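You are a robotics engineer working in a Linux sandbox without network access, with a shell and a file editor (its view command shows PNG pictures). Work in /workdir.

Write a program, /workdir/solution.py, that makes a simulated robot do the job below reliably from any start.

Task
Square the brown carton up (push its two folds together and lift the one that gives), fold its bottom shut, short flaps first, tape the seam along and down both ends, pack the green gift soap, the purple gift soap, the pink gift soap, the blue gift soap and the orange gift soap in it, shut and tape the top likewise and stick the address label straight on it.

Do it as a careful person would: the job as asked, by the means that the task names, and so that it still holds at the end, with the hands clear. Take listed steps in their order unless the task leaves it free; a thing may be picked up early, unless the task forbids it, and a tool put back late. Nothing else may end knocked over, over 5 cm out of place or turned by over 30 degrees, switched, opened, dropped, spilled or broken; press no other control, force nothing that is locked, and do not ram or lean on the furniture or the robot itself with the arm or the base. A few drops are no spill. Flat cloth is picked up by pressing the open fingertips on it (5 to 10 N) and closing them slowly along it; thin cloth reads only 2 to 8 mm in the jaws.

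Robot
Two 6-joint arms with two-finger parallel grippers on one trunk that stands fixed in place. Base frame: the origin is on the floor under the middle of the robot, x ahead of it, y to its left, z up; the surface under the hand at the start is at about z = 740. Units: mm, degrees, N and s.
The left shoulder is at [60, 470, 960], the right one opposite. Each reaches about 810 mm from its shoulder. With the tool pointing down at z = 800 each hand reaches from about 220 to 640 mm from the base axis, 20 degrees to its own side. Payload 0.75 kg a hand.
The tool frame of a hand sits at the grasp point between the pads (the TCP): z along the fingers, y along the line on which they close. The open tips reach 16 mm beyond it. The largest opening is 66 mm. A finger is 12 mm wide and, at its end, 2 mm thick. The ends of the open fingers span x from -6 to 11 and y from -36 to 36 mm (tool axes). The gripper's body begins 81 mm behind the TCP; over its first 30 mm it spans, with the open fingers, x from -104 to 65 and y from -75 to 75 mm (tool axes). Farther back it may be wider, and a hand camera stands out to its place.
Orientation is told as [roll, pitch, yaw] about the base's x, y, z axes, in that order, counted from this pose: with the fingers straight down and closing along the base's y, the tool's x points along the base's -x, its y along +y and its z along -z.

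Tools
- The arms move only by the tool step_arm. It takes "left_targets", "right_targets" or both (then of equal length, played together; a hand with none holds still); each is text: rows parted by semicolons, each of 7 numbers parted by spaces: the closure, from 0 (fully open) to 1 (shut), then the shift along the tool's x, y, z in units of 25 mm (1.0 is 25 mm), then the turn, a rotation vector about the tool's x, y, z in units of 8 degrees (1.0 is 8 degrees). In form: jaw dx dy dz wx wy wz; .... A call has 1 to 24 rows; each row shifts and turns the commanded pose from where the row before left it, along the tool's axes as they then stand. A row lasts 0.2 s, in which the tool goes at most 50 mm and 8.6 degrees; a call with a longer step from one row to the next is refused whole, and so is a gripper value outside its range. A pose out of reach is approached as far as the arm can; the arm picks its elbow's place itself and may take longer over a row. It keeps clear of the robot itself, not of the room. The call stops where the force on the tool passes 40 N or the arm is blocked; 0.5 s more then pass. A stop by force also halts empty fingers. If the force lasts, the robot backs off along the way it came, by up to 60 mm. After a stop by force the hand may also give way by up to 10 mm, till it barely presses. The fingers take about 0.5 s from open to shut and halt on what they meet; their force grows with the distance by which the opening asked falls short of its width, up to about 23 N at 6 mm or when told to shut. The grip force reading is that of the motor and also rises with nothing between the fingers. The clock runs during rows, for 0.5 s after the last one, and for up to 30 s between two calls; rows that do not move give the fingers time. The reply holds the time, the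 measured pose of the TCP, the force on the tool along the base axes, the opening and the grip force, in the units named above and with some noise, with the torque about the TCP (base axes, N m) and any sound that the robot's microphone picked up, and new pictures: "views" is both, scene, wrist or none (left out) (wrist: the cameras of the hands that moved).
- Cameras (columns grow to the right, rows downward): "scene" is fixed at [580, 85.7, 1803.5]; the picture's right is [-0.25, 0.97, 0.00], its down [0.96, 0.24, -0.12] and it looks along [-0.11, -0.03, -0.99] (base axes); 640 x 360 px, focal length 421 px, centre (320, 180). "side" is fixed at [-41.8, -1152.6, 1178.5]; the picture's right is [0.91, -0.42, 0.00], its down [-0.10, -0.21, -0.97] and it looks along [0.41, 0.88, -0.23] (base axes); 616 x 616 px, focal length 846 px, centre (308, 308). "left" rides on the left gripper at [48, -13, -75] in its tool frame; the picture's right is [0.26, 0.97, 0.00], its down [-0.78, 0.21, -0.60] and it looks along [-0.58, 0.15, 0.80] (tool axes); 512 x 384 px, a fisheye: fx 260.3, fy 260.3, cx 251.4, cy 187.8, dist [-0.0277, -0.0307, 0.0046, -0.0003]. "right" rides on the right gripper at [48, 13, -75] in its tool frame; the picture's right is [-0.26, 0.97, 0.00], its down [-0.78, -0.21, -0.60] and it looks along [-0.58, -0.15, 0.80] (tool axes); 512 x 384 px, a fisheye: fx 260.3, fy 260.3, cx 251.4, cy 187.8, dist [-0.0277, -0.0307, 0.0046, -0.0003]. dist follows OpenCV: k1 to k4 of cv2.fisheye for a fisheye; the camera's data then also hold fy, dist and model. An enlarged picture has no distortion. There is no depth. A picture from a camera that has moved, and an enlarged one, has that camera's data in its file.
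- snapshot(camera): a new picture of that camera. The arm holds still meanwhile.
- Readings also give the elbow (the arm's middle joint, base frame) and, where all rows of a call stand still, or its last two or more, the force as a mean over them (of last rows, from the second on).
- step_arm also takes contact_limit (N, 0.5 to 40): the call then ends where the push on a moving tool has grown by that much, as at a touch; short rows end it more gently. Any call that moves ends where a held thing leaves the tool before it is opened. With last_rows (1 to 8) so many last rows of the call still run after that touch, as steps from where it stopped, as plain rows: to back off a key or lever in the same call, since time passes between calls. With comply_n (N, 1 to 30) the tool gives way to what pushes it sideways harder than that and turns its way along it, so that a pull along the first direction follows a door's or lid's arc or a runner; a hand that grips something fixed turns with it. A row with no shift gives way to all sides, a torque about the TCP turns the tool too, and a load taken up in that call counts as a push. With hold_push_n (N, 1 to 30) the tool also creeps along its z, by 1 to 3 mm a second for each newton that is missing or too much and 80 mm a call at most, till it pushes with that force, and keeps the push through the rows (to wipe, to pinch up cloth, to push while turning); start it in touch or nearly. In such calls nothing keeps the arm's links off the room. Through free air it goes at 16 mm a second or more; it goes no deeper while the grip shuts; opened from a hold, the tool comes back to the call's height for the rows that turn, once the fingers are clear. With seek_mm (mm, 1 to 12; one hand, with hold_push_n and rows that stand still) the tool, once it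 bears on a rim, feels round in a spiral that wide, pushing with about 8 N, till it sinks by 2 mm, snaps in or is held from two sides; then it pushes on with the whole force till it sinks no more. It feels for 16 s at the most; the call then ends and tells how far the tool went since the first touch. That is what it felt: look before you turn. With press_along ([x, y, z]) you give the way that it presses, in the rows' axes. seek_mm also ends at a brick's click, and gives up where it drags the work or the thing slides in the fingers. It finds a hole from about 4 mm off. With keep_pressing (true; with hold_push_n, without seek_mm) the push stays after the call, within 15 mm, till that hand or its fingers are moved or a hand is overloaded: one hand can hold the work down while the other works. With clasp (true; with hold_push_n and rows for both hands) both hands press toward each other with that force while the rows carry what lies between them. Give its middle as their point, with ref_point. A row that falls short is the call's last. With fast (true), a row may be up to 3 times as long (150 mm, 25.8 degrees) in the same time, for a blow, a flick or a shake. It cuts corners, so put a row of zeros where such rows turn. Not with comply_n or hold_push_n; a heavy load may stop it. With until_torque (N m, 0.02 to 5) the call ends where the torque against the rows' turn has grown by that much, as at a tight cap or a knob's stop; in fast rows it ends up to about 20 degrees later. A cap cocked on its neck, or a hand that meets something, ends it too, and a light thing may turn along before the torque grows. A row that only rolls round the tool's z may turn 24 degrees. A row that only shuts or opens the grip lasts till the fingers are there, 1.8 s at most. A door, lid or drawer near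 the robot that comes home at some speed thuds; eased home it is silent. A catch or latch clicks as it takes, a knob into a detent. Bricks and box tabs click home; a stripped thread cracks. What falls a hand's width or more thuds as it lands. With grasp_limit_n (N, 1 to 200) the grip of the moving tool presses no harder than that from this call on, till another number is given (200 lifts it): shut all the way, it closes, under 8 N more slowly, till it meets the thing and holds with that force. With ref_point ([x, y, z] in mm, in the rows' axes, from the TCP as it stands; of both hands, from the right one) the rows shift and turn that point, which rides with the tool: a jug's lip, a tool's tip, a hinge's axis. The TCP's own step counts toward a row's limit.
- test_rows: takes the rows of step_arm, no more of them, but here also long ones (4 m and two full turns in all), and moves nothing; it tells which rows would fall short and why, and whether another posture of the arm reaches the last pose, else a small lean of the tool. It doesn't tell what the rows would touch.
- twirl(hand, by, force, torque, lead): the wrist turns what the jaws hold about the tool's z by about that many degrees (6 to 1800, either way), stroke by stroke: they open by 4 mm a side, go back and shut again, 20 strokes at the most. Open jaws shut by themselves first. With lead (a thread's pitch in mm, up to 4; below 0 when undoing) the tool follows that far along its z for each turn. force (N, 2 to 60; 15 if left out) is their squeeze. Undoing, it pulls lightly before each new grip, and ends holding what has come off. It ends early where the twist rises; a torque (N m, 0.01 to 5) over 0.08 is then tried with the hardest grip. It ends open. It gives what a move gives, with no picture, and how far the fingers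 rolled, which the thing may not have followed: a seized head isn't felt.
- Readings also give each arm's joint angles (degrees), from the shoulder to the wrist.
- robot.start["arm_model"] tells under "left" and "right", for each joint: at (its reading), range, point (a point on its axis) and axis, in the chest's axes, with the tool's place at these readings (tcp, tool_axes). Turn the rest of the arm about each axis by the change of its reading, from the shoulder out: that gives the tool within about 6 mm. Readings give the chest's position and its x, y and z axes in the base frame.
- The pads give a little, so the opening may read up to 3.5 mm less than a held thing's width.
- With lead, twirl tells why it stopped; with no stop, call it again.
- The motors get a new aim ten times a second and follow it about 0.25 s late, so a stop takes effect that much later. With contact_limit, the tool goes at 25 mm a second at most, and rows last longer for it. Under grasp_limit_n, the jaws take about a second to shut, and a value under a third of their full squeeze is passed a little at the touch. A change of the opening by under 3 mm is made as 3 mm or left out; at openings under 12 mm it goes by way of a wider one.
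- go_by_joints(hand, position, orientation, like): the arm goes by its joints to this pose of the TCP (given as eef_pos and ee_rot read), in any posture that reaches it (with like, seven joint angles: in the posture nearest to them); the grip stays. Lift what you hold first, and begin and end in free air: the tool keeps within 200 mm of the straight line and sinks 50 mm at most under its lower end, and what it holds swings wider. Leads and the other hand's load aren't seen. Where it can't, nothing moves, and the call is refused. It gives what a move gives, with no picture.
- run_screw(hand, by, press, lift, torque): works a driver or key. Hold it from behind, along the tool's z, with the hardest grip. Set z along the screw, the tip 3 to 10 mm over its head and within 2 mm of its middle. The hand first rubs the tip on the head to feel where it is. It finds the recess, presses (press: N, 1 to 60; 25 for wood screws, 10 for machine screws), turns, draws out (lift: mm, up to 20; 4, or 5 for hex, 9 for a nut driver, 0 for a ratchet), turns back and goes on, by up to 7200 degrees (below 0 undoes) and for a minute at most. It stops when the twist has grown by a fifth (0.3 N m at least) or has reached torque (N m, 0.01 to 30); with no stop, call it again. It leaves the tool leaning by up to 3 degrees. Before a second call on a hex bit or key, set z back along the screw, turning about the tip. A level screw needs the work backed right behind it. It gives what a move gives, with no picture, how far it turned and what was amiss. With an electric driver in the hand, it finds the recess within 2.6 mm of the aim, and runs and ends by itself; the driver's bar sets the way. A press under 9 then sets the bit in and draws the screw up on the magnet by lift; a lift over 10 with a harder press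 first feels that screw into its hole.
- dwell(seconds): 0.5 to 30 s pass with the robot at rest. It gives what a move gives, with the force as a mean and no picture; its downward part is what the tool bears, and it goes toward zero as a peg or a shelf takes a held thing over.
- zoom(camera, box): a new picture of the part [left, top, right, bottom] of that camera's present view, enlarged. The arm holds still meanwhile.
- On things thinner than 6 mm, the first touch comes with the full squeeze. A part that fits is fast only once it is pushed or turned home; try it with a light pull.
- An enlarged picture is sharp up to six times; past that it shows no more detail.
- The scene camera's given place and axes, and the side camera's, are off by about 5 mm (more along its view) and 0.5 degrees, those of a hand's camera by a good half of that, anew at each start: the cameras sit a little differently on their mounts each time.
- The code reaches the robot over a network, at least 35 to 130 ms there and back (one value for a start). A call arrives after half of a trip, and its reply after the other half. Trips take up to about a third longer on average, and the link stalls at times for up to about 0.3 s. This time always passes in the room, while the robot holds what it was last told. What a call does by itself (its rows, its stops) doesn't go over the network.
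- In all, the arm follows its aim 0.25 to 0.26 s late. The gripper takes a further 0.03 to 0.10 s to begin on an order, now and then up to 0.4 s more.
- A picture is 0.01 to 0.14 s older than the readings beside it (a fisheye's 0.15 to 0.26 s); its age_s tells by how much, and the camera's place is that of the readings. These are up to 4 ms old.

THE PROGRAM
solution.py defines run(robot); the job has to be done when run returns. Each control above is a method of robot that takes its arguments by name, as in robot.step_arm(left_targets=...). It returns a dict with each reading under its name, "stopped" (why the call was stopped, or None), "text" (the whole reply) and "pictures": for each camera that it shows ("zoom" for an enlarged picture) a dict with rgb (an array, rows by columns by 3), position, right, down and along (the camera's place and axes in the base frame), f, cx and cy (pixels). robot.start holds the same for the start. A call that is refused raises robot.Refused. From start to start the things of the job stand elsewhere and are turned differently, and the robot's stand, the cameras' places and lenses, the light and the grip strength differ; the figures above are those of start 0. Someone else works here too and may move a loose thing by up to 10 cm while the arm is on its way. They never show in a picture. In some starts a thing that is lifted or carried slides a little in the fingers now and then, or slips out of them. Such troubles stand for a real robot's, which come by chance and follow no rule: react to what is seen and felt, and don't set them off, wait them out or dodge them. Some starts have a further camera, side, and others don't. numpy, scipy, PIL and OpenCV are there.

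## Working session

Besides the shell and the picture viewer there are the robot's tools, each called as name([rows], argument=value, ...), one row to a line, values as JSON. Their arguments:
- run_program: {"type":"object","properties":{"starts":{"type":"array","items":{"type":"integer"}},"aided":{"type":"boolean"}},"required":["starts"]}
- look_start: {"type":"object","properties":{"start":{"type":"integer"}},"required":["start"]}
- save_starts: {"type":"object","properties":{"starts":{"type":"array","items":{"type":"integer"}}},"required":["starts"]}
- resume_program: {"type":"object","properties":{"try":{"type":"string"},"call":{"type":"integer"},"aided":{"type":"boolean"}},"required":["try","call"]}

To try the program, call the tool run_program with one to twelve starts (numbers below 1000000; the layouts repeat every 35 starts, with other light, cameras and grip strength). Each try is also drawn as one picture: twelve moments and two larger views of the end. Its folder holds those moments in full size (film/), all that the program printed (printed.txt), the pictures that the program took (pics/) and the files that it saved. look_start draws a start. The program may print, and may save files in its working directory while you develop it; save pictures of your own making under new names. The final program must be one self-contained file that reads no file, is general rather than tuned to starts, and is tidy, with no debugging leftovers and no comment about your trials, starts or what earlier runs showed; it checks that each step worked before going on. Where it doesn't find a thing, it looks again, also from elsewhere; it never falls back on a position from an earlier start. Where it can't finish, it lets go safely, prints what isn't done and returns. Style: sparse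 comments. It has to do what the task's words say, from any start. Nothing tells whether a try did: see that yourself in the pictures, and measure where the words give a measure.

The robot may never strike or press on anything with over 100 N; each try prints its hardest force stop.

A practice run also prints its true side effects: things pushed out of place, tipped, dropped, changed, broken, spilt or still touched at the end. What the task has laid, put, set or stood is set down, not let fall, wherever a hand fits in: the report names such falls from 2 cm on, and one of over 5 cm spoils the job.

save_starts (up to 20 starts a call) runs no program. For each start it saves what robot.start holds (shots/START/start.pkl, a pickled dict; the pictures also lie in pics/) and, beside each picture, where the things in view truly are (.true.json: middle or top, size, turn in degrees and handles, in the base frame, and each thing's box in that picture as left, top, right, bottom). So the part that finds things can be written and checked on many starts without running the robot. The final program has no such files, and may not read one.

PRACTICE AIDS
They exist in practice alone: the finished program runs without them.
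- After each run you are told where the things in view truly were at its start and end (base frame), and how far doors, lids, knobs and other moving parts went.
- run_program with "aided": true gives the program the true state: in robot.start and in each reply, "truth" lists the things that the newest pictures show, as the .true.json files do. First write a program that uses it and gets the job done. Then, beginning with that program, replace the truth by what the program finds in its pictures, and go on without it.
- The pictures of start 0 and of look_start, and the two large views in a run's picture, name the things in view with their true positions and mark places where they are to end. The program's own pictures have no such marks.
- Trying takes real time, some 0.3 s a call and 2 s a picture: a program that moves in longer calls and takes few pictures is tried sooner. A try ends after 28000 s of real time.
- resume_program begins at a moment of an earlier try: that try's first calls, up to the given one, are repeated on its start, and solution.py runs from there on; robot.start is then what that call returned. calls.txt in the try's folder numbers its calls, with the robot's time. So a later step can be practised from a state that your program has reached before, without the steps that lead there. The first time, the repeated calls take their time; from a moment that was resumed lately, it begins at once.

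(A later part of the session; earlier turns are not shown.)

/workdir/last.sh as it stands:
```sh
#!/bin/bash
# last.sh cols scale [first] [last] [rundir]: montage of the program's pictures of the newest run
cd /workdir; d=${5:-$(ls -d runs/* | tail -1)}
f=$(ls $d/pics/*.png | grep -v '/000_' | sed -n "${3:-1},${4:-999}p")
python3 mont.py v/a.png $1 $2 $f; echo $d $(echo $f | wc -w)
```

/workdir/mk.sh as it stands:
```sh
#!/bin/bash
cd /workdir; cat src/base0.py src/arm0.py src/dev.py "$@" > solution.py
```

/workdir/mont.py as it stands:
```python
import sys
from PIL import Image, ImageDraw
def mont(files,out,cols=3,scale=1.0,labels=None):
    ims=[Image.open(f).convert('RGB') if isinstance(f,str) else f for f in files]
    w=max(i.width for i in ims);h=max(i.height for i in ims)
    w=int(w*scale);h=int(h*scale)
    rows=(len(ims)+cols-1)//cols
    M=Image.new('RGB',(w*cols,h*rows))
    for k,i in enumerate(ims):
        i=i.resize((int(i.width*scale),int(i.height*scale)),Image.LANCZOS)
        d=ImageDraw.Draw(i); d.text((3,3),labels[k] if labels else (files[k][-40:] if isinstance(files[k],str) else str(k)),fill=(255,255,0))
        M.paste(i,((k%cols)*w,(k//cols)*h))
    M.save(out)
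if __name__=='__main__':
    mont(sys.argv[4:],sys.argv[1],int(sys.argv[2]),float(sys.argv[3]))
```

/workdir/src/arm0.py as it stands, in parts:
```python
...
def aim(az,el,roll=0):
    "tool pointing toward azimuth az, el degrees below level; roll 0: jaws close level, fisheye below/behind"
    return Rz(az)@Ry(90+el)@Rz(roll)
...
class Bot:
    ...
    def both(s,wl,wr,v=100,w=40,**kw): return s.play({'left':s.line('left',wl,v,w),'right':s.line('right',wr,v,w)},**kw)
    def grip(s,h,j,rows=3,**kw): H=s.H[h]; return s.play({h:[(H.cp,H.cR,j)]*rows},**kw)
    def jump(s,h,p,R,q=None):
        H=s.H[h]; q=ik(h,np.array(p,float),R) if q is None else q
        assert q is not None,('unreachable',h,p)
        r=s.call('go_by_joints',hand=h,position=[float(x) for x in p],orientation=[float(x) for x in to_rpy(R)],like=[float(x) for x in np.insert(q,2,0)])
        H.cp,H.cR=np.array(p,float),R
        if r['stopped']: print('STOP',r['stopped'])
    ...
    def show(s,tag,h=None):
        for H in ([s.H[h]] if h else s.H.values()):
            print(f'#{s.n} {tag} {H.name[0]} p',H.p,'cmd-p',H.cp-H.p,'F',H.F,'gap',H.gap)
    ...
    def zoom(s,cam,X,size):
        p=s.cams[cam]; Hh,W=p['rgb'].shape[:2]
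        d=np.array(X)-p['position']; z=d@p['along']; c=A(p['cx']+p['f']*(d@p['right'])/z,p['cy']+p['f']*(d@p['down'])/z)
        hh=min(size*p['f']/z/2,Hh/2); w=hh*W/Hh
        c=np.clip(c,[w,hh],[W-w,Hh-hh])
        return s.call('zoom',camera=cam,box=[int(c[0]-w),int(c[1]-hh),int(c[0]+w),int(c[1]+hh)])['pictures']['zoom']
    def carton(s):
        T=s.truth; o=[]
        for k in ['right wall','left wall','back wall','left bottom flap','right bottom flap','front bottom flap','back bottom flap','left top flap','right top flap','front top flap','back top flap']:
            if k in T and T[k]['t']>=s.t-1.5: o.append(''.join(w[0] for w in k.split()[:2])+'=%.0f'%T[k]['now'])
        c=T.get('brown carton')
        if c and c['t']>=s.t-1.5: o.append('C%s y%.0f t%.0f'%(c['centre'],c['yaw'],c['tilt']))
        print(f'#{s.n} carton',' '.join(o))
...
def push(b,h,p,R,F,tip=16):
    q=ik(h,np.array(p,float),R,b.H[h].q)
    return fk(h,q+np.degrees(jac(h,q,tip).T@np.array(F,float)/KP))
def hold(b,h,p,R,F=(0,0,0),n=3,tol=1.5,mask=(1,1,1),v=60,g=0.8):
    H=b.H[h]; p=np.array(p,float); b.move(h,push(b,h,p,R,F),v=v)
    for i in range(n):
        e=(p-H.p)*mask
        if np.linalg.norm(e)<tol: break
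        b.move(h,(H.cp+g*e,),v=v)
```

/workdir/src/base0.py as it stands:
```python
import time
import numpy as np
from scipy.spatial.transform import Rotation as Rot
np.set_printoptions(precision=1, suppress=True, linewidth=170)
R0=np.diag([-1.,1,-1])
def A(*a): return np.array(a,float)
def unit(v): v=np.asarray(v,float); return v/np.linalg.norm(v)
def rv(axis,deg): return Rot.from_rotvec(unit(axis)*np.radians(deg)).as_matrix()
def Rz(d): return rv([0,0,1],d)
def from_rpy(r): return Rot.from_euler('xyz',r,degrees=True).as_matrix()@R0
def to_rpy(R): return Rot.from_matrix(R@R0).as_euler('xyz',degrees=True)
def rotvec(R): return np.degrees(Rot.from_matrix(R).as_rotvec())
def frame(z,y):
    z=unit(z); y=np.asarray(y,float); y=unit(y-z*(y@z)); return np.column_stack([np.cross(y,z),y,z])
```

```bash
cd /workdir; python3 -c "
import json
for t in json.load(open('shots/3/pics/000_scene.true.json'))['things']: 
    t.pop('box',None); print(json.dumps(t).replace('\"',''))
" | cut -c1-420; python3 - <<'E'
import pickle
s=pickle.load(open('/workdir/shots/3/start.pkl','rb'))
print(s.keys()); print(s['text'][:1500])
E
```

```text
{name: brown carton, centre: [445.0, 65.0, 742.0], size: [220.0, 91.0, 4.0], yaw: -90.0, tilt: 0, foot_top_z: [740.0, 743.0]}
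{name: green gift soap, centre: [340.0, 258.0, 764.0], size: [78.0, 50.0, 30.0], yaw: -5.0, tilt: 0, foot_top_z: [749.0, 779.0]}
{name: brown carton inside, top: [405.0, 65.0, 818.0], size: [208.0, 138.0], yaw: -90.0}
{name: purple gift soap, centre: [449.0, 242.0, 764.0], size: [78.0, 50.0, 30.0], yaw: -13.0, tilt: 0, foot_top_z: [749.0, 779.0]}
{name: pink gift soap, centre: [353.0, 342.0, 764.0], size: [78.0, 50.0, 30.0], yaw: -11.0, tilt: 0, foot_top_z: [749.0, 779.0]}
{name: blue gift soap, centre: [461.0, 326.0, 764.0], size: [78.0, 50.0, 30.0], yaw: -3.0, tilt: 0, foot_top_z: [749.0, 779.0]}
{name: orange gift soap, centre: [420.0, 418.0, 764.0], size: [78.0, 50.0, 30.0], yaw: -6.0, tilt: 0, foot_top_z: [749.0, 779.0]}
{name: address label, centre: [362.0, -396.0, 824.0], size: [76.0, 114.0, 0.0], yaw: -90.0, tilt: 0, foot_top_z: [823.0, 825.0]}
{name: brown carton back bottom flap, centre: [361.0, -85.0, 751.0], handles: [[331.0, -121.0, 751.0]], moves: turns, axis: [0.0, -1.0, 0.0], pivot: [399.0, -85.0, 751.0], now: 0.0, shut_open: [90.0, 0.0]}
{name: brown carton front bottom flap, centre: [361.0, 65.0, 742.0], handles: [[331.0, 101.0, 742.0]], moves: turns, axis: [0.0, 1.0, 0.0], pivot: [399.0, 65.0, 742.0], now: 0.0, shut_open: [90.0, 0.0]}
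{name: brown carton back wall, centre: [445.0, -85.0, 751.0], moves: turns, axis: [-1.0, 0.0, 0.0], pivot: [445.0, -195.0, 749.0], now: 178.0, shut_open: [90.0, 0.0]}
{name: brown carton right bottom flap, centre: [365.0, -120.0, 744.0], handles: [[335.0, -96.0, 744.0]], moves: turns, axis: [0.0, 1.0, -0.03], pivot: [403.0, -120.0, 744.0], now: -0.0, shut_open: [90.0, 0.0]}
{name: brown carton left bottom flap, centre: [365.0, 100.0, 748.0], handles: [[335.0, 76.0, 749.0]], moves: turns, axis: [0.0, -1.0, 0.03], pivot: [403.0, 100.0, 748.0], now: 0.0, shut_open: [90.0, 0.0]}
{name: brown carton left wall, centre: [445.0, 100.0, 748.0], moves: turns, axis: [-1.0, 0.0, 0.0], pivot: [445.0, 25.0, 749.0], now: 2.0, shut_open: [90.0, 0.0]}
{name: soap board, centre: [407.0, 334.0, 744.0], size: [220.0, 260.0, 9.0], yaw: -9.0, tilt: 0, foot_top_z: [740.0, 749.0]}
{name: brown carton back top flap, centre: [529.0, -85.0, 751.0], handles: [[559.0, -85.0, 751.0]], moves: turns, axis: [0.0, 1.0, 0.0], pivot: [491.0, -85.0, 751.0], now: 0.0, shut_open: [90.0, 0.0]}
dict_keys(['stopped', 'text', 'time_s', 'left_eef_pos', 'left_ee_rot', 'left_force', 'left_wrist_torque', 'left_finger_gap', 'left_finger_force', 'left_joint angles', 'left_elbow', 'right_eef_pos', 'right_ee_rot', 'right_force', 'right_wrist_torque', 'right_finger_gap', 'right_finger_force', 'right_joint angles', 'right_elbow', 'chest position', 'chest axes', 'pictures', 'arm_model'])
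time_s: 0.0
left_eef_pos: [397.1, 354.0, 1000.2]
left_ee_rot: [0.3, 0.8, -0.1]
left_force: [0.2, -0.6, 1.2]
left_wrist_torque: [-0.01, 0.06, 0.04]
left_finger_gap: 66.0
left_finger_force: 0.0
left_joint angles: [19.0, 1.1, 0.0, 100.2, 0.0, 79.6, 18.9]
left_elbow: [122.1, 448.8, 1259.0]
right_eef_pos: [351.0, -21.4, 957.5]
right_ee_rot: [-0.7, 0.7, 0.2]
right_force: [-0.1, -0.3, -0.4]
right_wrist_torque: [-0.03, -0.04, -0.05]
right_finger_gap: 66.0
right_finger_force: 0.0
right_joint angles: [57.0, 40.0, 0.0, 49.0, 0.2, 92.1, 56.7]
right_elbow: [189.8, -270.0, 1152.1]
chest position: [-0.1, -0.1, 959.9]
chest axes: [[1.0, 0.0, 0.0], [0.0, 1.0, 0.0], [0.0, 0.0, 1.0]]
```

```bash
cd /workdir; ls runs/015_start3/pics runs/013_start3/pics; ./last.sh 2 0.8 1 6
```

```text
runs/013_start3/pics:
000_left.json
000_left.png
000_right.json
000_right.png
000_scene.json
000_scene.png
000_side.json
000_side.png
018_zoom.json
018_zoom.png
048_zoom.json
048_zoom.png
049_zoom.json
049_zoom.png
051_zoom.json
051_zoom.png

runs/015_start3/pics:
000_left.json
000_left.png
000_right.json
000_right.png
000_scene.json
000_scene.png
000_side.json
000_side.png
001_zoom.json
001_zoom.png
002_zoom.json
002_zoom.png
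003_zoom.json
003_zoom.png
004_zoom.json
004_zoom.png
005_zoom.json
005_zoom.png
011_right.json
011_right.png
012_zoom.json
012_zoom.png
runs/015_start3 6
```

View /workdir/v/a.png

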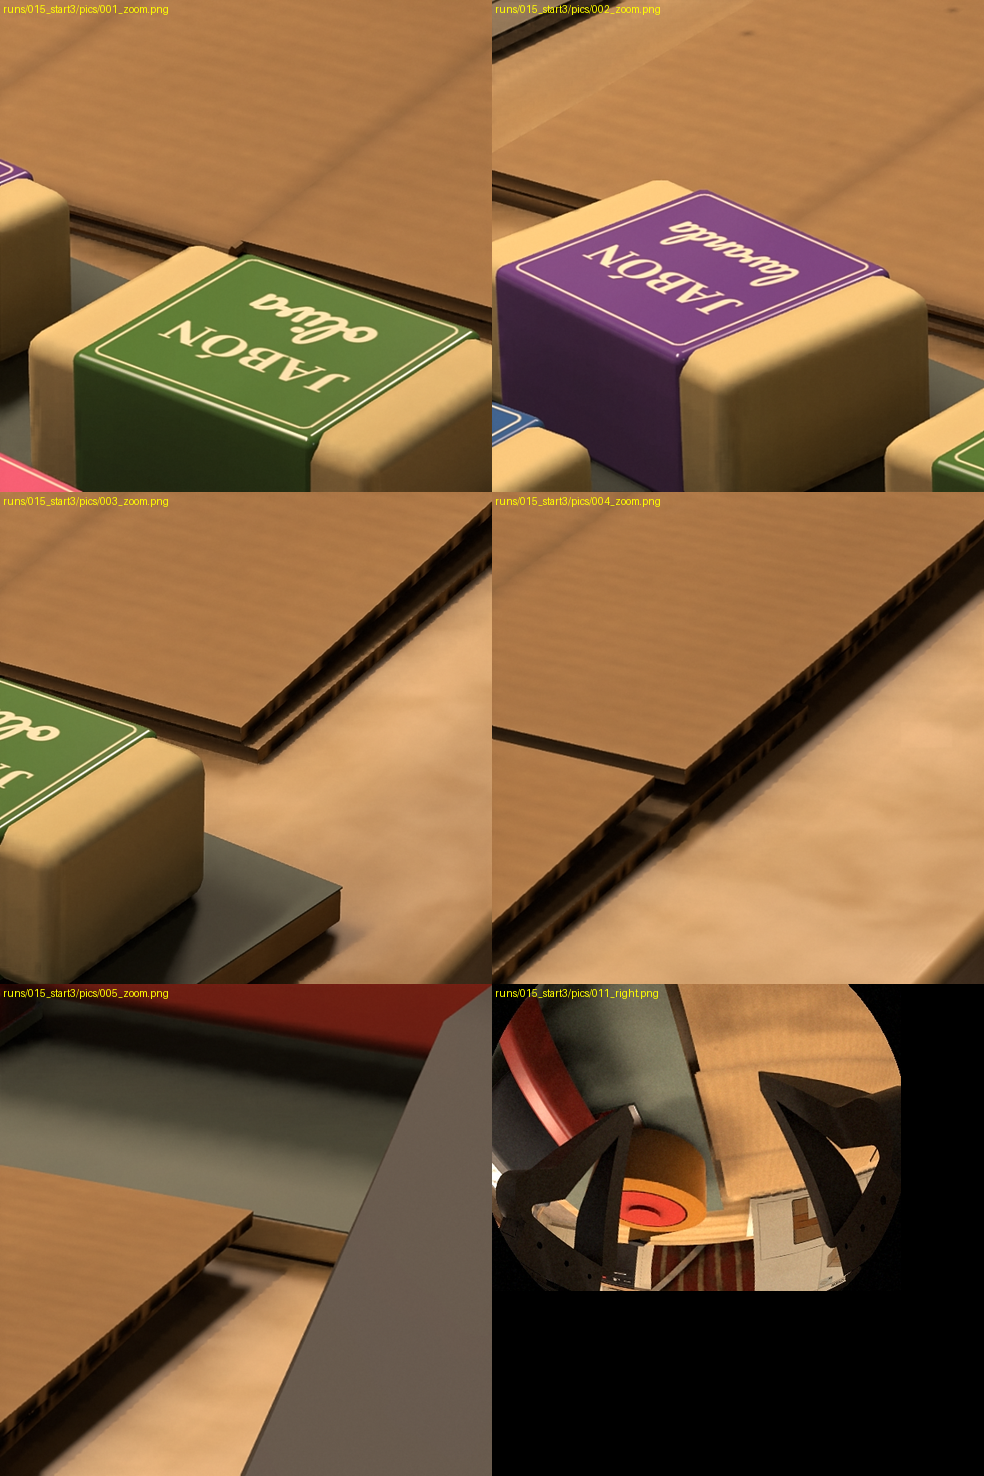

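```bash
cd /workdir; ls runs/013_start3; cat runs/013_start3/printed.txt | tail -30; cat tab2.py; python3 tab2.py | head -40
```

```text
calls.txt
film
film.png
pics
printed.txt
solution.py
state.pkl
#8 on r p [439.1 -18.2 774.3] cmd-p [-2.6 -3.2 -9.6] F [ 0.3 -0.9 18. ] gap 0.0
#15 carton lw=2 bw=178 lb=0 fb=0 bb=0 lt=0 ft=0 bt=0 C[411.0, 74.0, 742.0] y-94 t0
#15 drag l p [389.6 231.4 897.8] cmd-p [ 0.4 -1.4  2.2] F [ 1.5 -1.1  5.1] gap 0.0
#15 drag r p [417.6  -8.5 826.8] cmd-p [ 5.8  6.6 27.6] F [ 1.4  2.2 -7.4] gap 65.8
[411.  74. 742.]
#36 low l p [384.6 198.8 760.7] cmd-p [ 5.6 -5.3 11. ] F [-3.2  3.  -3.3] gap 0.0
#36 low r p [ 383.  -177.8  780.6] cmd-p [ 0.8 -0.4 -2.6] F [-2.1 -1.8 11.7] gap 64.9
#37 p l p [382.  194.6 756.7] cmd-p [ 1.8 -7.3 -0. ] F [-7.5 10.9 19.6] gap 0.0
#37 p r p [ 381.3 -171.1  775.3] cmd-p [-0.6  5.6 -1.4] F [-8.2 -8.3 12.6] gap 65.6
#38 p l p [382.5 194.1 756.7] cmd-p [ -1.4 -13.5   1.4] F [-9.1 13.6 23.8] gap 0.0
#38 p r p [ 381.6 -171.   775.4] cmd-p [-5.  12.1  0. ] F [ -8.3 -12.7  16. ] gap 66.0
#39 p l p [383.3 191.5 756.8] cmd-p [ -5.  -17.6   2.8] F [-6.2 13.5 16.9] gap 0.0
#39 p r p [ 381.8 -170.6  775.7] cmd-p [-9.3 18.3  1.3] F [ -7.1 -14.4  14.5] gap 66.0
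#41 carton lw=2 bw=178 lb=0 rb=-0 fb=0 bb=0 lt=0 bt=0 C[411.0, 73.0, 742.0] y-94 t0
#41 press l p [383.3 191.5 756.8] cmd-p [ -5.  -17.6   2.8] F [-6.2 13.5 16.9] gap 0.0
#41 press r p [ 381.8 -170.6  775.7] cmd-p [-9.3 18.3  1.3] F [ -7.1 -14.4  14.5] gap 66.0
MARK 41  t 48.3
#43 carton lw=2 bw=178 lb=0 rb=-0 fb=0 bb=0 lt=0 bt=0 C[410.0, 72.0, 746.0] y-95 t2
#43 12 l p [383.2 191.1 756.8] cmd-p [ -4.9 -17.2   2.8] F [-7.5 15.6 16.7] gap 0.0
#43 12 r p [ 371.9 -165.1  789.6] cmd-p [ 3.  11.3 16.4] F [ 5.9  0.4 -8.4] gap 66.0
MARK 43  t 50.8
import json,pickle,numpy as np
for nm in ['red tape gun','tape board','soap board','label feeder','brown carton']:
  for i in range(35):
    T={}
    for c in ['scene','left','right','side']:
        try:
            for t in json.load(open(f'shots/{i}/pics/000_{c}.true.json'))['things']: T.setdefault(t['name'],t)
        except FileNotFoundError: pass
    if nm in T:
        t=dict(T[nm]); t.pop('box',0); print(i,t, 'lab', T.get('address label',{}).get('centre') if nm in('red tape gun','label feeder') else '')
19 {'name': 'red tape gun', 'centre': [520.0, -199.0, 778.0], 'size': [307.0, 125.0, 58.0], 'yaw': -1.0, 'tilt': 0, 'foot_top_z': [749.0, 807.0], 'handles': [[426.0, -216.0, 778.0]]} lab [430.0, -325.0, 824.0]
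23 {'name': 'red tape gun', 'centre': [455.0, -258.0, 778.0], 'size': [307.0, 125.0, 58.0], 'yaw': -1.0, 'tilt': 0, 'foot_top_z': [749.0, 807.0], 'handles': [[361.0, -274.0, 778.0]]} lab [364.0, -383.0, 824.0]
19 {'name': 'tape board', 'centre': [511.0, -259.0, 744.0], 'size': [260.0, 340.0, 9.0], 'yaw': -91.0, 'tilt': 0, 'foot_top_z': [740.0, 749.0]} lab 
3 {'name': 'soap board', 'centre': [407.0, 334.0, 744.0], 'size': [220.0, 260.0, 9.0], 'yaw': -9.0, 'tilt': 0, 'foot_top_z': [740.0, 749.0]} lab 
4 {'name': 'soap board', 'centre': [418.0, 402.0, 744.0], 'size': [220.0, 260.0, 9.0], 'yaw': 93.0, 'tilt': 0, 'foot_top_z': [740.0, 749.0]} lab 
5 {'name': 'soap board', 'centre': [490.0, 352.0, 744.0], 'size': [220.0, 260.0, 9.0], 'yaw': -75.0, 'tilt': 0, 'foot_top_z': [740.0, 749.0]} lab 
8 {'name': 'soap board', 'centre': [428.0, 370.0, 744.0], 'size': [220.0, 260.0, 9.0], 'yaw': -101.0, 'tilt': 0, 'foot_top_z': [740.0, 749.0]} lab 
10 {'name': 'soap board', 'centre': [424.0, 233.0, 744.0], 'size': [220.0, 260.0, 9.0], 'yaw': -93.0, 'tilt': 0, 'foot_top_z': [740.0, 749.0]} lab 
12 {'name': 'soap board', 'centre': [443.0, 246.0, 744.0], 'size': [220.0, 260.0, 9.0], 'yaw': -103.0, 'tilt': 0, 'foot_top_z': [740.0, 749.0]} lab 
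13 {'name': 'soap board', 'centre': [468.0, 241.0, 744.0], 'size': [220.0, 260.0, 9.0], 'yaw': -85.0, 'tilt': 0, 'foot_top_z': [740.0, 749.0]} lab 
14 {'name': 'soap board', 'centre': [487.0, 391.0, 744.0], 'size': [220.0, 260.0, 9.0], 'yaw': -167.0, 'tilt': 0, 'foot_top_z': [740.0, 749.0]} lab 
16 {'name': 'soap board', 'centre': [405.0, 375.0, 744.0], 'size': [220.0, 260.0, 9.0], 'yaw': -94.0, 'tilt': 0, 'foot_top_z': [740.0, 749.0]} lab 
19 {'name': 'soap board', 'centre': [498.0, 411.0, 744.0], 'size': [220.0, 260.0, 9.0], 'yaw': -95.0, 'tilt': 0, 'foot_top_z': [740.0, 749.0]} lab 
20 {'name': 'soap board', 'centre': [524.0, 351.0, 744.0], 'size': [220.0, 260.0, 9.0], 'yaw': 97.0, 'tilt': 0, 'foot_top_z': [740.0, 749.0]} lab 
25 {'name': 'soap board', 'centre': [476.0, 381.0, 744.0], 'size': [220.0, 260.0, 9.0], 'yaw': -91.0, 'tilt': 0, 'foot_top_z': [740.0, 749.0]} lab 
26 {'name': 'soap board', 'centre': [446.0, 441.0, 744.0], 'size': [220.0, 260.0, 9.0], 'yaw': 70.0, 'tilt': 0, 'foot_top_z': [740.0, 749.0]} lab 
27 {'name': 'soap board', 'centre': [386.0, 241.0, 744.0], 'size': [220.0, 260.0, 9.0], 'yaw': -96.0, 'tilt': 0, 'foot_top_z': [740.0, 749.0]} lab 
29 {'name': 'soap board', 'centre': [371.0, 276.0, 744.0], 'size': [220.0, 260.0, 9.0], 'yaw': -91.0, 'tilt': 0, 'foot_top_z': [740.0, 749.0]} lab 
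32 {'name': 'soap board', 'centre': [369.0, 337.0, 744.0], 'size': [220.0, 260.0, 9.0], 'yaw': -9.0, 'tilt': 0, 'foot_top_z': [740.0, 749.0]} lab 
33 {'name': 'soap board', 'centre': [484.0, 458.0, 744.0], 'size': [220.0, 260.0, 9.0], 'yaw': -5.0, 'tilt': 0, 'foot_top_z': [740.0, 749.0]} lab 
34 {'name': 'soap board', 'centre': [381.0, 339.0, 744.0], 'size': [220.0, 260.0, 9.0], 'yaw': 9.0, 'tilt': 0, 'foot_top_z': [740.0, 749.0]} lab 
19 {'name': 'label feeder', 'centre': [456.0, -325.0, 786.0], 'size': [120.0, 118.0, 75.0], 'yaw': -91.0, 'tilt': 0, 'foot_top_z': [749.0, 824.0]} lab [430.0, -325.0, 824.0]
1 {'name': 'brown carton', 'centre': [351.0, 13.0, 742.0], 'size': [220.0, 91.0, 4.0], 'yaw': -88.0, 'tilt': 0, 'foot_top_z': [740.0, 743.0]} lab 
2 {'name': 'brown carton', 'centre': [445.0, 83.0, 742.0], 'size': [220.0, 91.0, 4.0], 'yaw': -113.0, 'tilt': 0, 'foot_top_z': [740.0, 743.0]} lab 
3 {'name': 'brown carton', 'centre': [445.0, 65.0, 742.0], 'size': [220.0, 91.0, 4.0], 'yaw': -90.0, 'tilt': 0, 'foot_top_z': [740.0, 743.0]} lab 
4 {'name': 'brown carton', 'centre': [445.0, 102.0, 742.0], 'size': [220.0, 91.0, 4.0], 'yaw': -100.0, 'tilt': 0, 'foot_top_z': [740.0, 743.0]} lab 
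5 {'name': 'brown carton', 'centre': [496.0, 58.0, 742.0], 'size': [220.0, 91.0, 4.0], 'yaw': -104.0, 'tilt': 0, 'foot_top_z': [740.0, 743.0]} lab 
6 {'name': 'brown carton', 'centre': [459.0, 7.0, 742.0], 'size': [220.0, 91.0, 4.0], 'yaw': -76.0, 'tilt': 0, 'foot_top_z': [740.0, 743.0]} lab 
7 {'name': 'brown carton', 'centre': [411.0, 112.0, 742.0], 'size': [220.0, 91.0, 4.0], 'yaw': -91.0, 'tilt': 0, 'foot_top_z': [740.0, 743.0]} lab 
8 {'name': 'brown carton', 'centre': [486.0, 84.0, 742.0], 'size': [220.0, 91.0, 4.0], 'yaw': -88.0, 'tilt': 0, 'foot_top_z': [740.0, 743.0]} lab 
9 {'name': 'brown carton', 'centre': [451.0, 45.0, 742.0], 'size': [220.0, 91.0, 4.0], 'yaw': -80.0, 'tilt': 0, 'foot_top_z': [740.0, 743.0]} lab 
11 {'name': 'brown carton', 'centre': [453.0, 93.0, 742.0], 'size': [220.0, 91.0, 4.0], 'yaw': -80.0, 'tilt': 0, 'foot_top_z': [740.0, 743.0]} lab 
12 {'name': 'brown carton', 'centre': [466.0, -22.0, 742.0], 'size': [220.0, 91.0, 4.0], 'yaw': -97.0, 'tilt': 0, 'foot_top_z': [740.0, 743.0]} lab 
14 {'name': 'brown carton', 'centre': [474.0, 97.0, 742.0], 'size': [220.0, 91.0, 4.0], 'yaw': -85.0, 'tilt': 0, 'foot_top_z': [740.0, 743.0]} lab 
15 {'name': 'brown carton', 'centre': [406.0, 13.0, 742.0], 'size': [220.0, 91.0, 4.0], 'yaw': -77.0, 'tilt': 0, 'foot_top_z': [740.0, 743.0]} lab 
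16 {'name': 'brown carton', 'centre': [411.0, 90.0, 742.0], 'size': [220.0, 91.0, 4.0], 'yaw': -88.0, 'tilt': 0, 'foot_top_z': [740.0, 743.0]} lab 
17 {'name': 'brown carton', 'centre': [477.0, 109.0, 742.0], 'size': [220.0, 91.0, 4.0], 'yaw': -88.0, 'tilt': 0, 'foot_top_z': [740.0, 743.0]} lab 
18 {'name': 'brown carton', 'centre': [345.0, 71.0, 742.0], 'size': [220.0, 91.0, 4.0], 'yaw': -87.0, 'tilt': 0, 'foot_top_z': [740.0, 743.0]} lab 
19 {'name': 'brown carton', 'centre': [474.0, 137.0, 742.0], 'size': [220.0, 91.0, 4.0], 'yaw': -92.0, 'tilt': 0, 'foot_top_z': [740.0, 743.0]} lab 
20 {'name': 'brown carton', 'centre': [478.0, 74.0, 742.0], 'size': [220.0, 91.0, 4.0], 'yaw': -85.0, 'tilt': 0, 'foot_top_z': [740.0, 743.0]} lab 
```

```bash
cd /workdir; sed -n '/^def run/,$p' runs/013_start3/solution.py; sed -n '/^def mark/,/^def run/p' runs/013_start3/solution.py | tail -n +4; sed -n '/^def mark/,$p' runs/014_start3/solution.py | tail -n +4; cat runs/014_start3/printed.txt | tail -30
```

```text
def run(robot):
    b=begin(robot)
    C=A(420,65,740)
    def look(tag):
        b.zoom('side',C+[0,-50,90],480); b.carton(); b.show(tag)
    RL=frame(aim(-45,70)[:,2],[0,1,0]); RR=frame(aim(70,60)[:,2],[0,1,0])
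    b.jump('right',A(440,-30,900),RR); b.jump('left',A(390,230,900),RL)
    b.grip('right',1);b.grip('left',1)
    hold(b,'right',[440,-17,790],RR)
    hold(b,'right',[440,-17,773],RR,[0,0,-4],n=0); b.show('on','right')
    hold(b,'right',[420,0,773],RR,[-1,1,-4],n=4,mask=(1,1,0),v=30)
    b.move('right',(b.R.cp+[0,0,30],),(b.R.p+[0,0,80],None,0)); look('drag')
    c=A(*b.truth['brown carton']['centre']); print(c)
    RR=frame(aim(80,62)[:,2],[0,1,0])
    pl=c+[-25,110+10+4,0]; tr=c+[-25,-260-14,0]
    off=RR@A(0,-33,16)
    for z in (790,765,750):
        pl[2]=z+13; tr[2]=z
        hold(b,'left',pl,RL); hold(b,'right',tr-off,RR)
    b.show('low')
    pl[2]=757; tr[2]=745
    pl[1]-=8; tr[1]+=10
    for f in (1,3,5):
        b.both([push(b,'left',pl,RL,[0,-f,-1])],[push(b,'right',tr-off,RR,[0,f,-1])],v=20); b.show('p')
    b.zoom('side',tr,140); look('press'); mark(b)
    p0=b.R.p.copy()
    def arc(t): return push(b,'right',p0+A(0,150*(np.cos(np.radians(2))-np.cos(np.radians(t))),150*(np.sin(np.radians(t))-np.sin(np.radians(2)))),RR,[0,max(5-t/10,1),1])
    t0=2
    for t1 in (12,30,50):
        b.move('right',*[arc(t) for t in np.linspace(t0,t1,5)[1:]],v=30); t0=t1
        look(t1); mark(b)
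        if b.truth['left wall']['now']<4: return
def run(robot):
def run(robot):
    b=begin(robot,('013_start3',43))
    C=A(420,65,740)
    def look(tag):
        b.zoom('side',C+[0,-50,90],480); b.carton(); b.show(tag)
    pl,RL,pr,RR=b.L.p.copy(),b.L.R.copy(),b.R.p.copy(),b.R.R.copy()
    u=unit([0.09,1,-0.03]); pl[2]+=2
    for f in (7,10,13,16,20):
        b.both([push(b,'left',pl,RL,-f*u)],[push(b,'right',pr,RR,f*u+[0,0,2],tip=16)],v=15); look(f); mark(b)
        if b.truth['left wall']['now']>20: return
#45 carton lw=2 bw=178 lb=0 rb=-0 fb=0 bb=0 lt=0 bt=0 C[410.0, 73.0, 746.0] y-95 t2
#45 7 l p [383.3 191.5 756.9] cmd-p [-11.5 -24.3   6.9] F [-0.5 13.8  9.4] gap 0.0
#45 7 r p [ 374.  -164.8  790.6] cmd-p [-12.   23.    7.3] F [  2.3 -11.    5.4] gap 66.0
MARK 45  t 53.0
#47 carton lw=2 bw=178 lb=0 rb=-0 fb=0 bb=0 lt=0 bt=0 C[410.0, 73.0, 746.0] y-95 t2
#47 10 l p [383.3 191.5 756.8] cmd-p [-16.9 -34.4   9.1] F [-0.2 18.5 12.3] gap 0.0
#47 10 r p [ 374.5 -165.   790.2] cmd-p [-17.6  32.2  10.3] F [ -2.1 -20.1   6.1] gap 66.0
MARK 47  t 54.6
#49 carton lw=2 bw=178 lb=0 rb=-0 fb=0 bb=0 lt=0 bt=0 C[410.0, 73.0, 746.0] y-95 t2
#49 13 l p [383.3 191.6 756.9] cmd-p [-22.6 -44.5  11.2] F [ 3.2 24.3 10.9] gap 0.0
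#49 13 r p [ 374.7 -165.1  789.9] cmd-p [-23.1  41.2  13.3] F [ -0.1 -25.1   6.9] gap 66.0
MARK 49  t 56.2
STOP 50 stopped in row 4 (left hand): the arm was blocked (hand on something outside); the commanded pose is now the measured one
#51 carton lw=2 bw=178 lb=0 rb=-0 fb=0 bb=0 lt=0 bt=0 C[410.0, 72.0, 745.0] y-95 t2
#51 16 l p [383.3 191.5 756.9] cmd-p [0. 0. 0.] F [ 1.7 -1.2  0.9] gap 0.0
#51 16 r p [ 376.4 -166.   788.8] cmd-p [0. 0. 0.] F [-1.1 -0.8 -1.7] gap 65.8
MARK 51  t 58.1
STOP 52 stopped in row 23 (left hand): the arm was blocked (hand on something outside); the commanded pose is now the measured one
#53 carton lw=2 bw=178 lb=0 rb=-0 fb=0 bb=0 lt=0 bt=0 C[410.0, 73.0, 745.0] y-95 t2
#53 20 l p [383.6 191.7 757.1] cmd-p [0. 0. 0.] F [ 2.4 -1.8 -1. ] gap 0.0
#53 20 r p [ 376.1 -166.   788.3] cmd-p [0. 0. 0.] F [-0.5  0.4 -2. ] gap 66.0
MARK 53  t 63.4
```

```bash
cd /workdir; ./last.sh 2 0.9 1 4 runs/013_start3
```

```text
runs/013_start3 4
```

View /workdir/v/a.png

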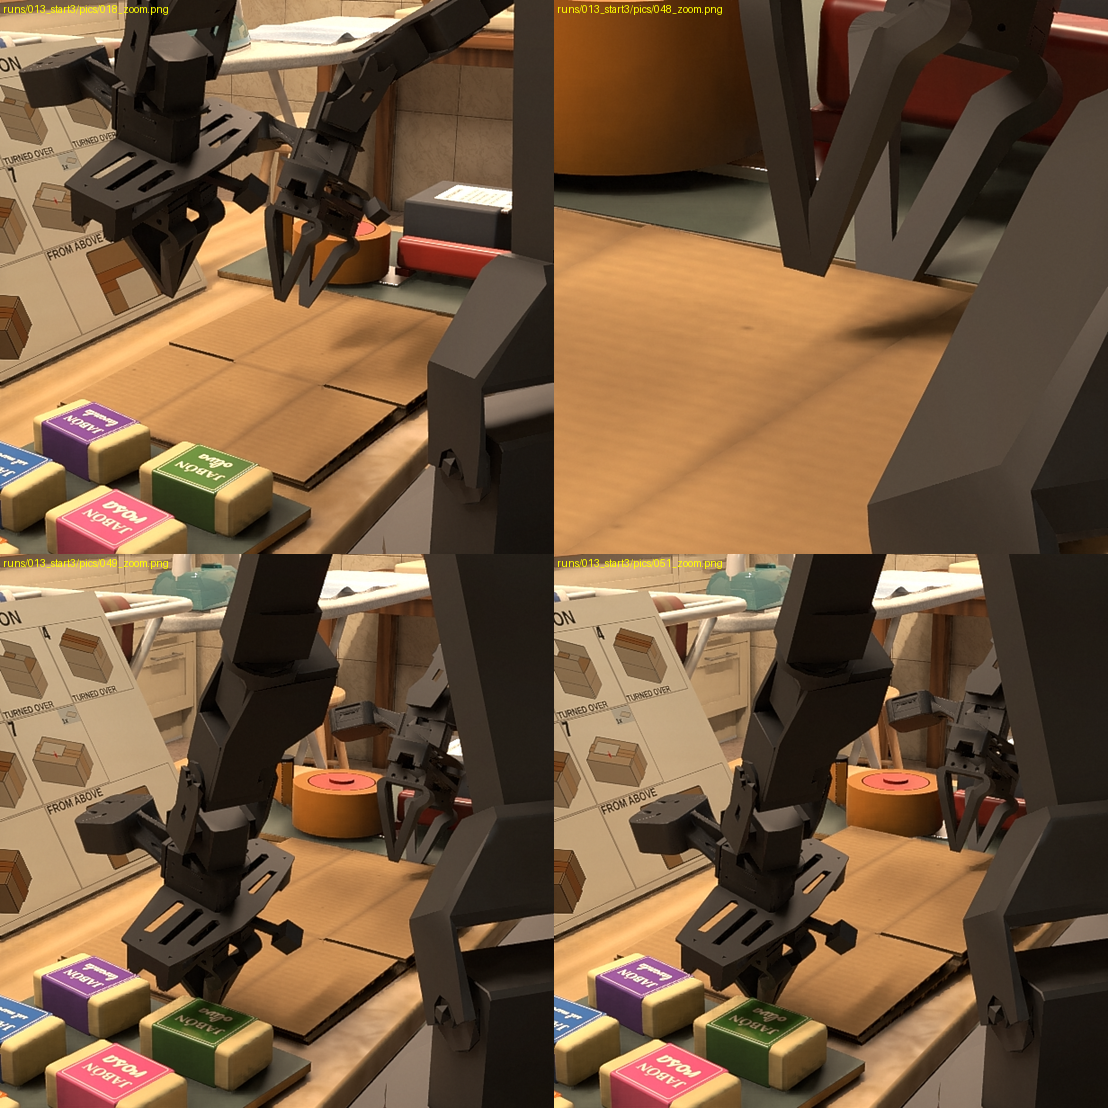

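```bash
cd /workdir; cat > src/dev.py <<'E'
import pickle,os,glob
def begin(robot,frm=None,start=None):
    "frm: (run dir, call) when resumed"
    b=Bot(robot)
    if frm:
        S=pickle.load(open(f'/workdir/runs/{frm[0]}/state.pkl','rb'))
        b.n=frm[1]; b.log={k:v for k,v in S['log'].items() if k<=b.n}; b.cams=S['cams']; b.v=dict(S.get('v',{}).get(b.n,{})); b.vs={k:v for k,v in S.get('v',{}).items() if k<=b.n}
        if b.n in b.log:
            for h,H in b.H.items(): H.cp,H.cR,H.jaw=b.log[b.n][h]
        else: print('no mark')
    else:
        b.log={}; b.cams=robot.start['pictures']; b.v={}; b.vs={}
    return b
def mark(b,tag=''):
    b.log[b.n]={h:(H.cp,H.cR,H.jaw) for h,H in b.H.items()}; b.vs[b.n]=pickle.loads(pickle.dumps(b.v))
    pickle.dump({'log':b.log,'cams':b.cams,'v':b.vs},open('state.pkl','wb')); print('MARK',b.n,tag,'t',b.t)
E
cat > src/e2.py <<'E'
def run(robot):
    b=begin(robot,('013_start3',15))
    C=A(420,65,740)
    def look(tag):
        b.zoom('side',C+[0,-50,90],480); b.carton(); b.show(tag)
    c=A(411,74,740); u=A(np.sin(np.radians(-4))*-1,np.cos(np.radians(4)),0)
    RL=frame(aim(-70,62)[:,2],[0,1,0]); RR=frame(aim(20,82)[:,2],[0,1,0])
    b.L.jaw=0; b.R.jaw=1
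    tl=c+u*(110+10)+[-15,0,0]; tr=c+u*(-260-10)+[-15,0,0]
    ol=RL@A(0,33,16); orr=RR@A(0,0,16)
    b.jump('left',tl-ol+[0,0,80],RL); b.jump('right',tr-orr+[0,0,100],RR)
    b.grip('left',0); b.grip('right',1)
    for z in (790,765,752):
        tl[2]=tr[2]=z
        hold(b,'left',tl-ol,RL); hold(b,'right',tr-orr,RR)
    b.show('low'); b.zoom('side',tr,140)
    tl[2]=745; tr[2]=747
    hold(b,'left',tl-ol,RL); hold(b,'right',tr-orr,RR)
    b.show('low')
    tl-=10*u; tr+=10*u
    for f in (1,3,6,10):
        b.both([push(b,'left',tl-ol,RL,-f*u)],[push(b,'right',tr-orr,RR,f*u)],v=20); b.show('p')
    b.zoom('side',tr,140); look('press'); mark(b)
    pl,pr=b.L.p.copy(),b.R.p.copy()
    for dz,f in ((6,10),(12,10),(18,13)):
        b.both([push(b,'left',pl,RL,-f*u)],[push(b,'right',pr+[0,0,dz],RR,f*u)],v=20); look(dz); mark(b)
        if b.truth['left wall']['now']>20: return
E
./mk.sh src/e2.py
```

```text
(no output)
```

resume_program(try="013_start3", call=15, aided=true)

```text
start 3: the program ran to its end; ended at 65 s after 46 calls; force stops 0; side effects: parcel is still touched; parcel back is still touched; parcel soap2 is still touched; picture: runs/016_start3/film.png
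truly, at the start (base frame, mm): brown carton middle [445.0, 65.0, 742.0], turned -90.0 degrees; green gift soap middle [340.0, 258.0, 764.0], turned -5.0 degrees; brown carton inside top [405.0, 65.0, 818.0], turned -90.0 degrees; purple gift soap middle [449.0, 242.0, 764.0], turned -13.0 degrees; pink gift soap middle [353.0, 342.0, 764.0], turned -11.0 degrees; blue gift soap middle [461.0, 326.0, 764.0], turned -3.0 degrees; orange gift soap middle [420.0, 418.0, 764.0], turned -6.0 degrees; address label middle [362.0, -396.0, 824.0], turned -90.0 degrees; brown carton back bottom flap middle [361.0, -85.0, 751.0], turned to 0.0 degrees (shut 90.0, open 0.0); brown carton front bottom flap middle [361.0, 65.0, 742.0], turned to 0.0 degrees (shut 90.0, open 0.0); brown carton back wall middle [445.0, -85.0, 751.0], turned to 178.0 degrees (shut 90.0, open 0.0); brown carton right bottom flap middle [365.0, -120.0, 744.0], turned to -0.0 degrees (shut 90.0, open 0.0); brown carton left bottom flap middle [365.0, 100.0, 748.0], turned to 0.0 degrees (shut 90.0, open 0.0); brown carton left wall middle [445.0, 100.0, 748.0], turned to 2.0 degrees (shut 90.0, open 0.0); soap board middle [407.0, 334.0, 744.0], turned -9.0 degrees; brown carton back top flap middle [529.0, -85.0, 751.0], turned to 0.0 degrees (shut 90.0, open 0.0)
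truly, at the end (base frame, mm): brown carton middle [412.0, 75.0, 744.0], turned -96.0 degrees; green gift soap middle [340.0, 258.0, 764.0], turned -5.0 degrees; brown carton inside top [373.0, 78.0, 821.0], turned -96.0 degrees; purple gift soap middle [450.0, 243.0, 764.0], turned -13.0 degrees; pink gift soap middle [353.0, 342.0, 764.0], turned -10.0 degrees; blue gift soap middle [461.0, 326.0, 764.0], turned -3.0 degrees; orange gift soap middle [420.0, 419.0, 764.0], turned -6.0 degrees; address label middle [362.0, -396.0, 824.0], turned -90.0 degrees; brown carton left wall middle [416.0, 110.0, 751.0], turned to 2.0 degrees (shut 90.0, open 0.0); brown carton left bottom flap middle [336.0, 118.0, 751.0], turned to 0.0 degrees (shut 90.0, open 0.0); brown carton right bottom flap middle [315.0, -101.0, 743.0], turned to -0.0 degrees (shut 90.0, open 0.0); brown carton front bottom flap middle [329.0, 84.0, 744.0], turned to 0.0 degrees (shut 90.0, open 0.0); brown carton back wall middle [398.0, -74.0, 750.0], turned to 178.0 degrees (shut 90.0, open 0.0); brown carton left top flap middle [495.0, 102.0, 751.0], turned to 0.0 degrees (shut 90.0, open 0.0); brown carton back bottom flap middle [314.0, -66.0, 750.0], turned to 0.0 degrees (shut 90.0, open 0.0); red tape gun middle [451.0, -270.0, 778.0], turned 0.0 degrees
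truly, parts that move: brown carton back bottom flap turns from 90 (shut) to 0 (open) degrees: 0 at the start, 0 to 0 on the way, 0 at the end; brown carton front bottom flap turns from 90 (shut) to 0 (open) degrees: 0 at the start, 0 to 0 on the way, 0 at the end; brown carton back wall turns from 90 (shut) to 0 (open) degrees: 178 at the start, 178 to 178 on the way, 178 at the end; brown carton right bottom flap turns from 90 (shut) to 0 (open) degrees: -0 at the start, -0 to -0 on the way, -0 at the end; brown carton left bottom flap turns from 90 (shut) to 0 (open) degrees: 0 at the start, 0 to 0 on the way, 0 at the end; brown carton left wall turns from 90 (shut) to 0 (open) degrees: 2 at the start, 2 to 2 on the way, 2 at the end; brown carton back top flap turns from 90 (shut) to 0 (open) degrees: 0 at the start, 0 to 0 on the way, 0 at the end; brown carton front top flap turns from 90 (shut) to 0 (open) degrees: 0 at the start, 0 to 0 on the way, 0 at the end
no mark
#40 low l p [398.3 170.3 780.5] cmd-p [ 0.9  0.9 -0. ] F [ 2.5 -0.7  5.9] gap 65.6
#40 low r p [ 373.6 -197.2  766.8] cmd-p [3.6 4.9 5.5] F [-6.  -5.3  1.9] gap 0.0
#49 low l p [397.  165.7 774.8] cmd-p [ 7.7 17.2 -6.7] F [-3.4 -4.6 14. ] gap 63.8
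#49 low r p [ 375.5 -196.5  762.3] cmd-p [3.3 4.7 5.4] F [-6.1 -5.7  1.9] gap 0.0
#50 p l p [398.5 164.6 774. ] cmd-p [-2.5 -7.   0.1] F [-5.9  7.7 12.3] gap 65.8
#50 p r p [ 371.9 -190.8  759.2] cmd-p [2.4 8.6 4.3] F [-6.6 -9.4  6.4] gap 0.0
#51 p l p [399.  164.3 774.6] cmd-p [ -8.  -13.8   0.7] F [-2.7  8.5 12. ] gap 66.0
#51 p r p [ 372.4 -191.3  759.1] cmd-p [-1.  16.8  5.7] F [ -3.1 -11.5   6.7] gap 0.0
#52 p l p [398.8 164.3 774.5] cmd-p [-15.6 -24.2   2.7] F [-6.1 17.3 14. ] gap 66.0
#52 p r p [ 373.8 -191.7  759.2] cmd-p [-7.1 28.8  7.7] F [ -3.1 -14.4  10.6] gap 0.0
#53 p l p [399.2 164.2 774.7] cmd-p [-26.9 -37.8   5.1] F [-2.7 24.8 14.7] gap 66.0
#53 p r p [ 374.2 -191.7  759.3] cmd-p [-14.1  43.9  10.5] F [ -3.7 -23.8  13.8] gap 0.0
#55 carton lw=2 bw=178 lb=0 rb=-0 fb=0 bb=0 lt=0 C[414.0, 76.0, 744.0] y-95 t1
#55 press l p [399.2 164.2 774.7] cmd-p [-26.9 -37.8   5.1] F [-2.7 24.8 14.7] gap 66.0
#55 press r p [ 374.2 -191.7  759.3] cmd-p [-14.1  43.9  10.5] F [ -3.7 -23.8  13.8] gap 0.0
MARK 55  t 60.7
#57 carton lw=2 bw=178 lb=0 rb=-0 fb=0 bb=0 lt=0 C[414.0, 77.0, 744.0] y-95 t1
#57 6 l p [399.1 164.3 774.7] cmd-p [-25.9 -35.    6.3] F [-0.9 19.9 11.3] gap 66.0
#57 6 r p [ 374.5 -191.9  759.1] cmd-p [-15.4  38.2  13. ] F [  6.7 -12.6   6.8] gap 0.0
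MARK 57  t 62.0
#59 carton lw=2 bw=178 lb=0 rb=-0 fb=0 bb=0 lt=0 C[414.0, 76.0, 744.0] y-95 t1
#59 12 l p [399.1 164.2 774.8] cmd-p [-25.9 -34.9   6.2] F [-0.2 19.2  9. ] gap 66.0
#59 12 r p [ 373.4 -191.9  759.3] cmd-p [-14.7  38.4  18.8] F [  9.3 -11.5  -3.1] gap 0.0
MARK 59  t 63.2
#61 carton lw=2 bw=178 lb=0 rb=-0 fb=0 bb=0 lt=0 C[412.0, 75.0, 744.0] y-96 t1
#61 18 l p [398.3 163.6 774.4] cmd-p [-33.6 -44.4   8.5] F [ 2.9 22.9  9.6] gap 66.0
#61 18 r p [ 369.2 -192.2  759.9] cmd-p [-16.2  50.1  26.4] F [  6.1 -16.8  -8.9] gap 0.0
MARK 61  t 64.9
```

```bash
cd /workdir; ./last.sh 2 0.9 1 4
```

```text
runs/016_start3 4
```

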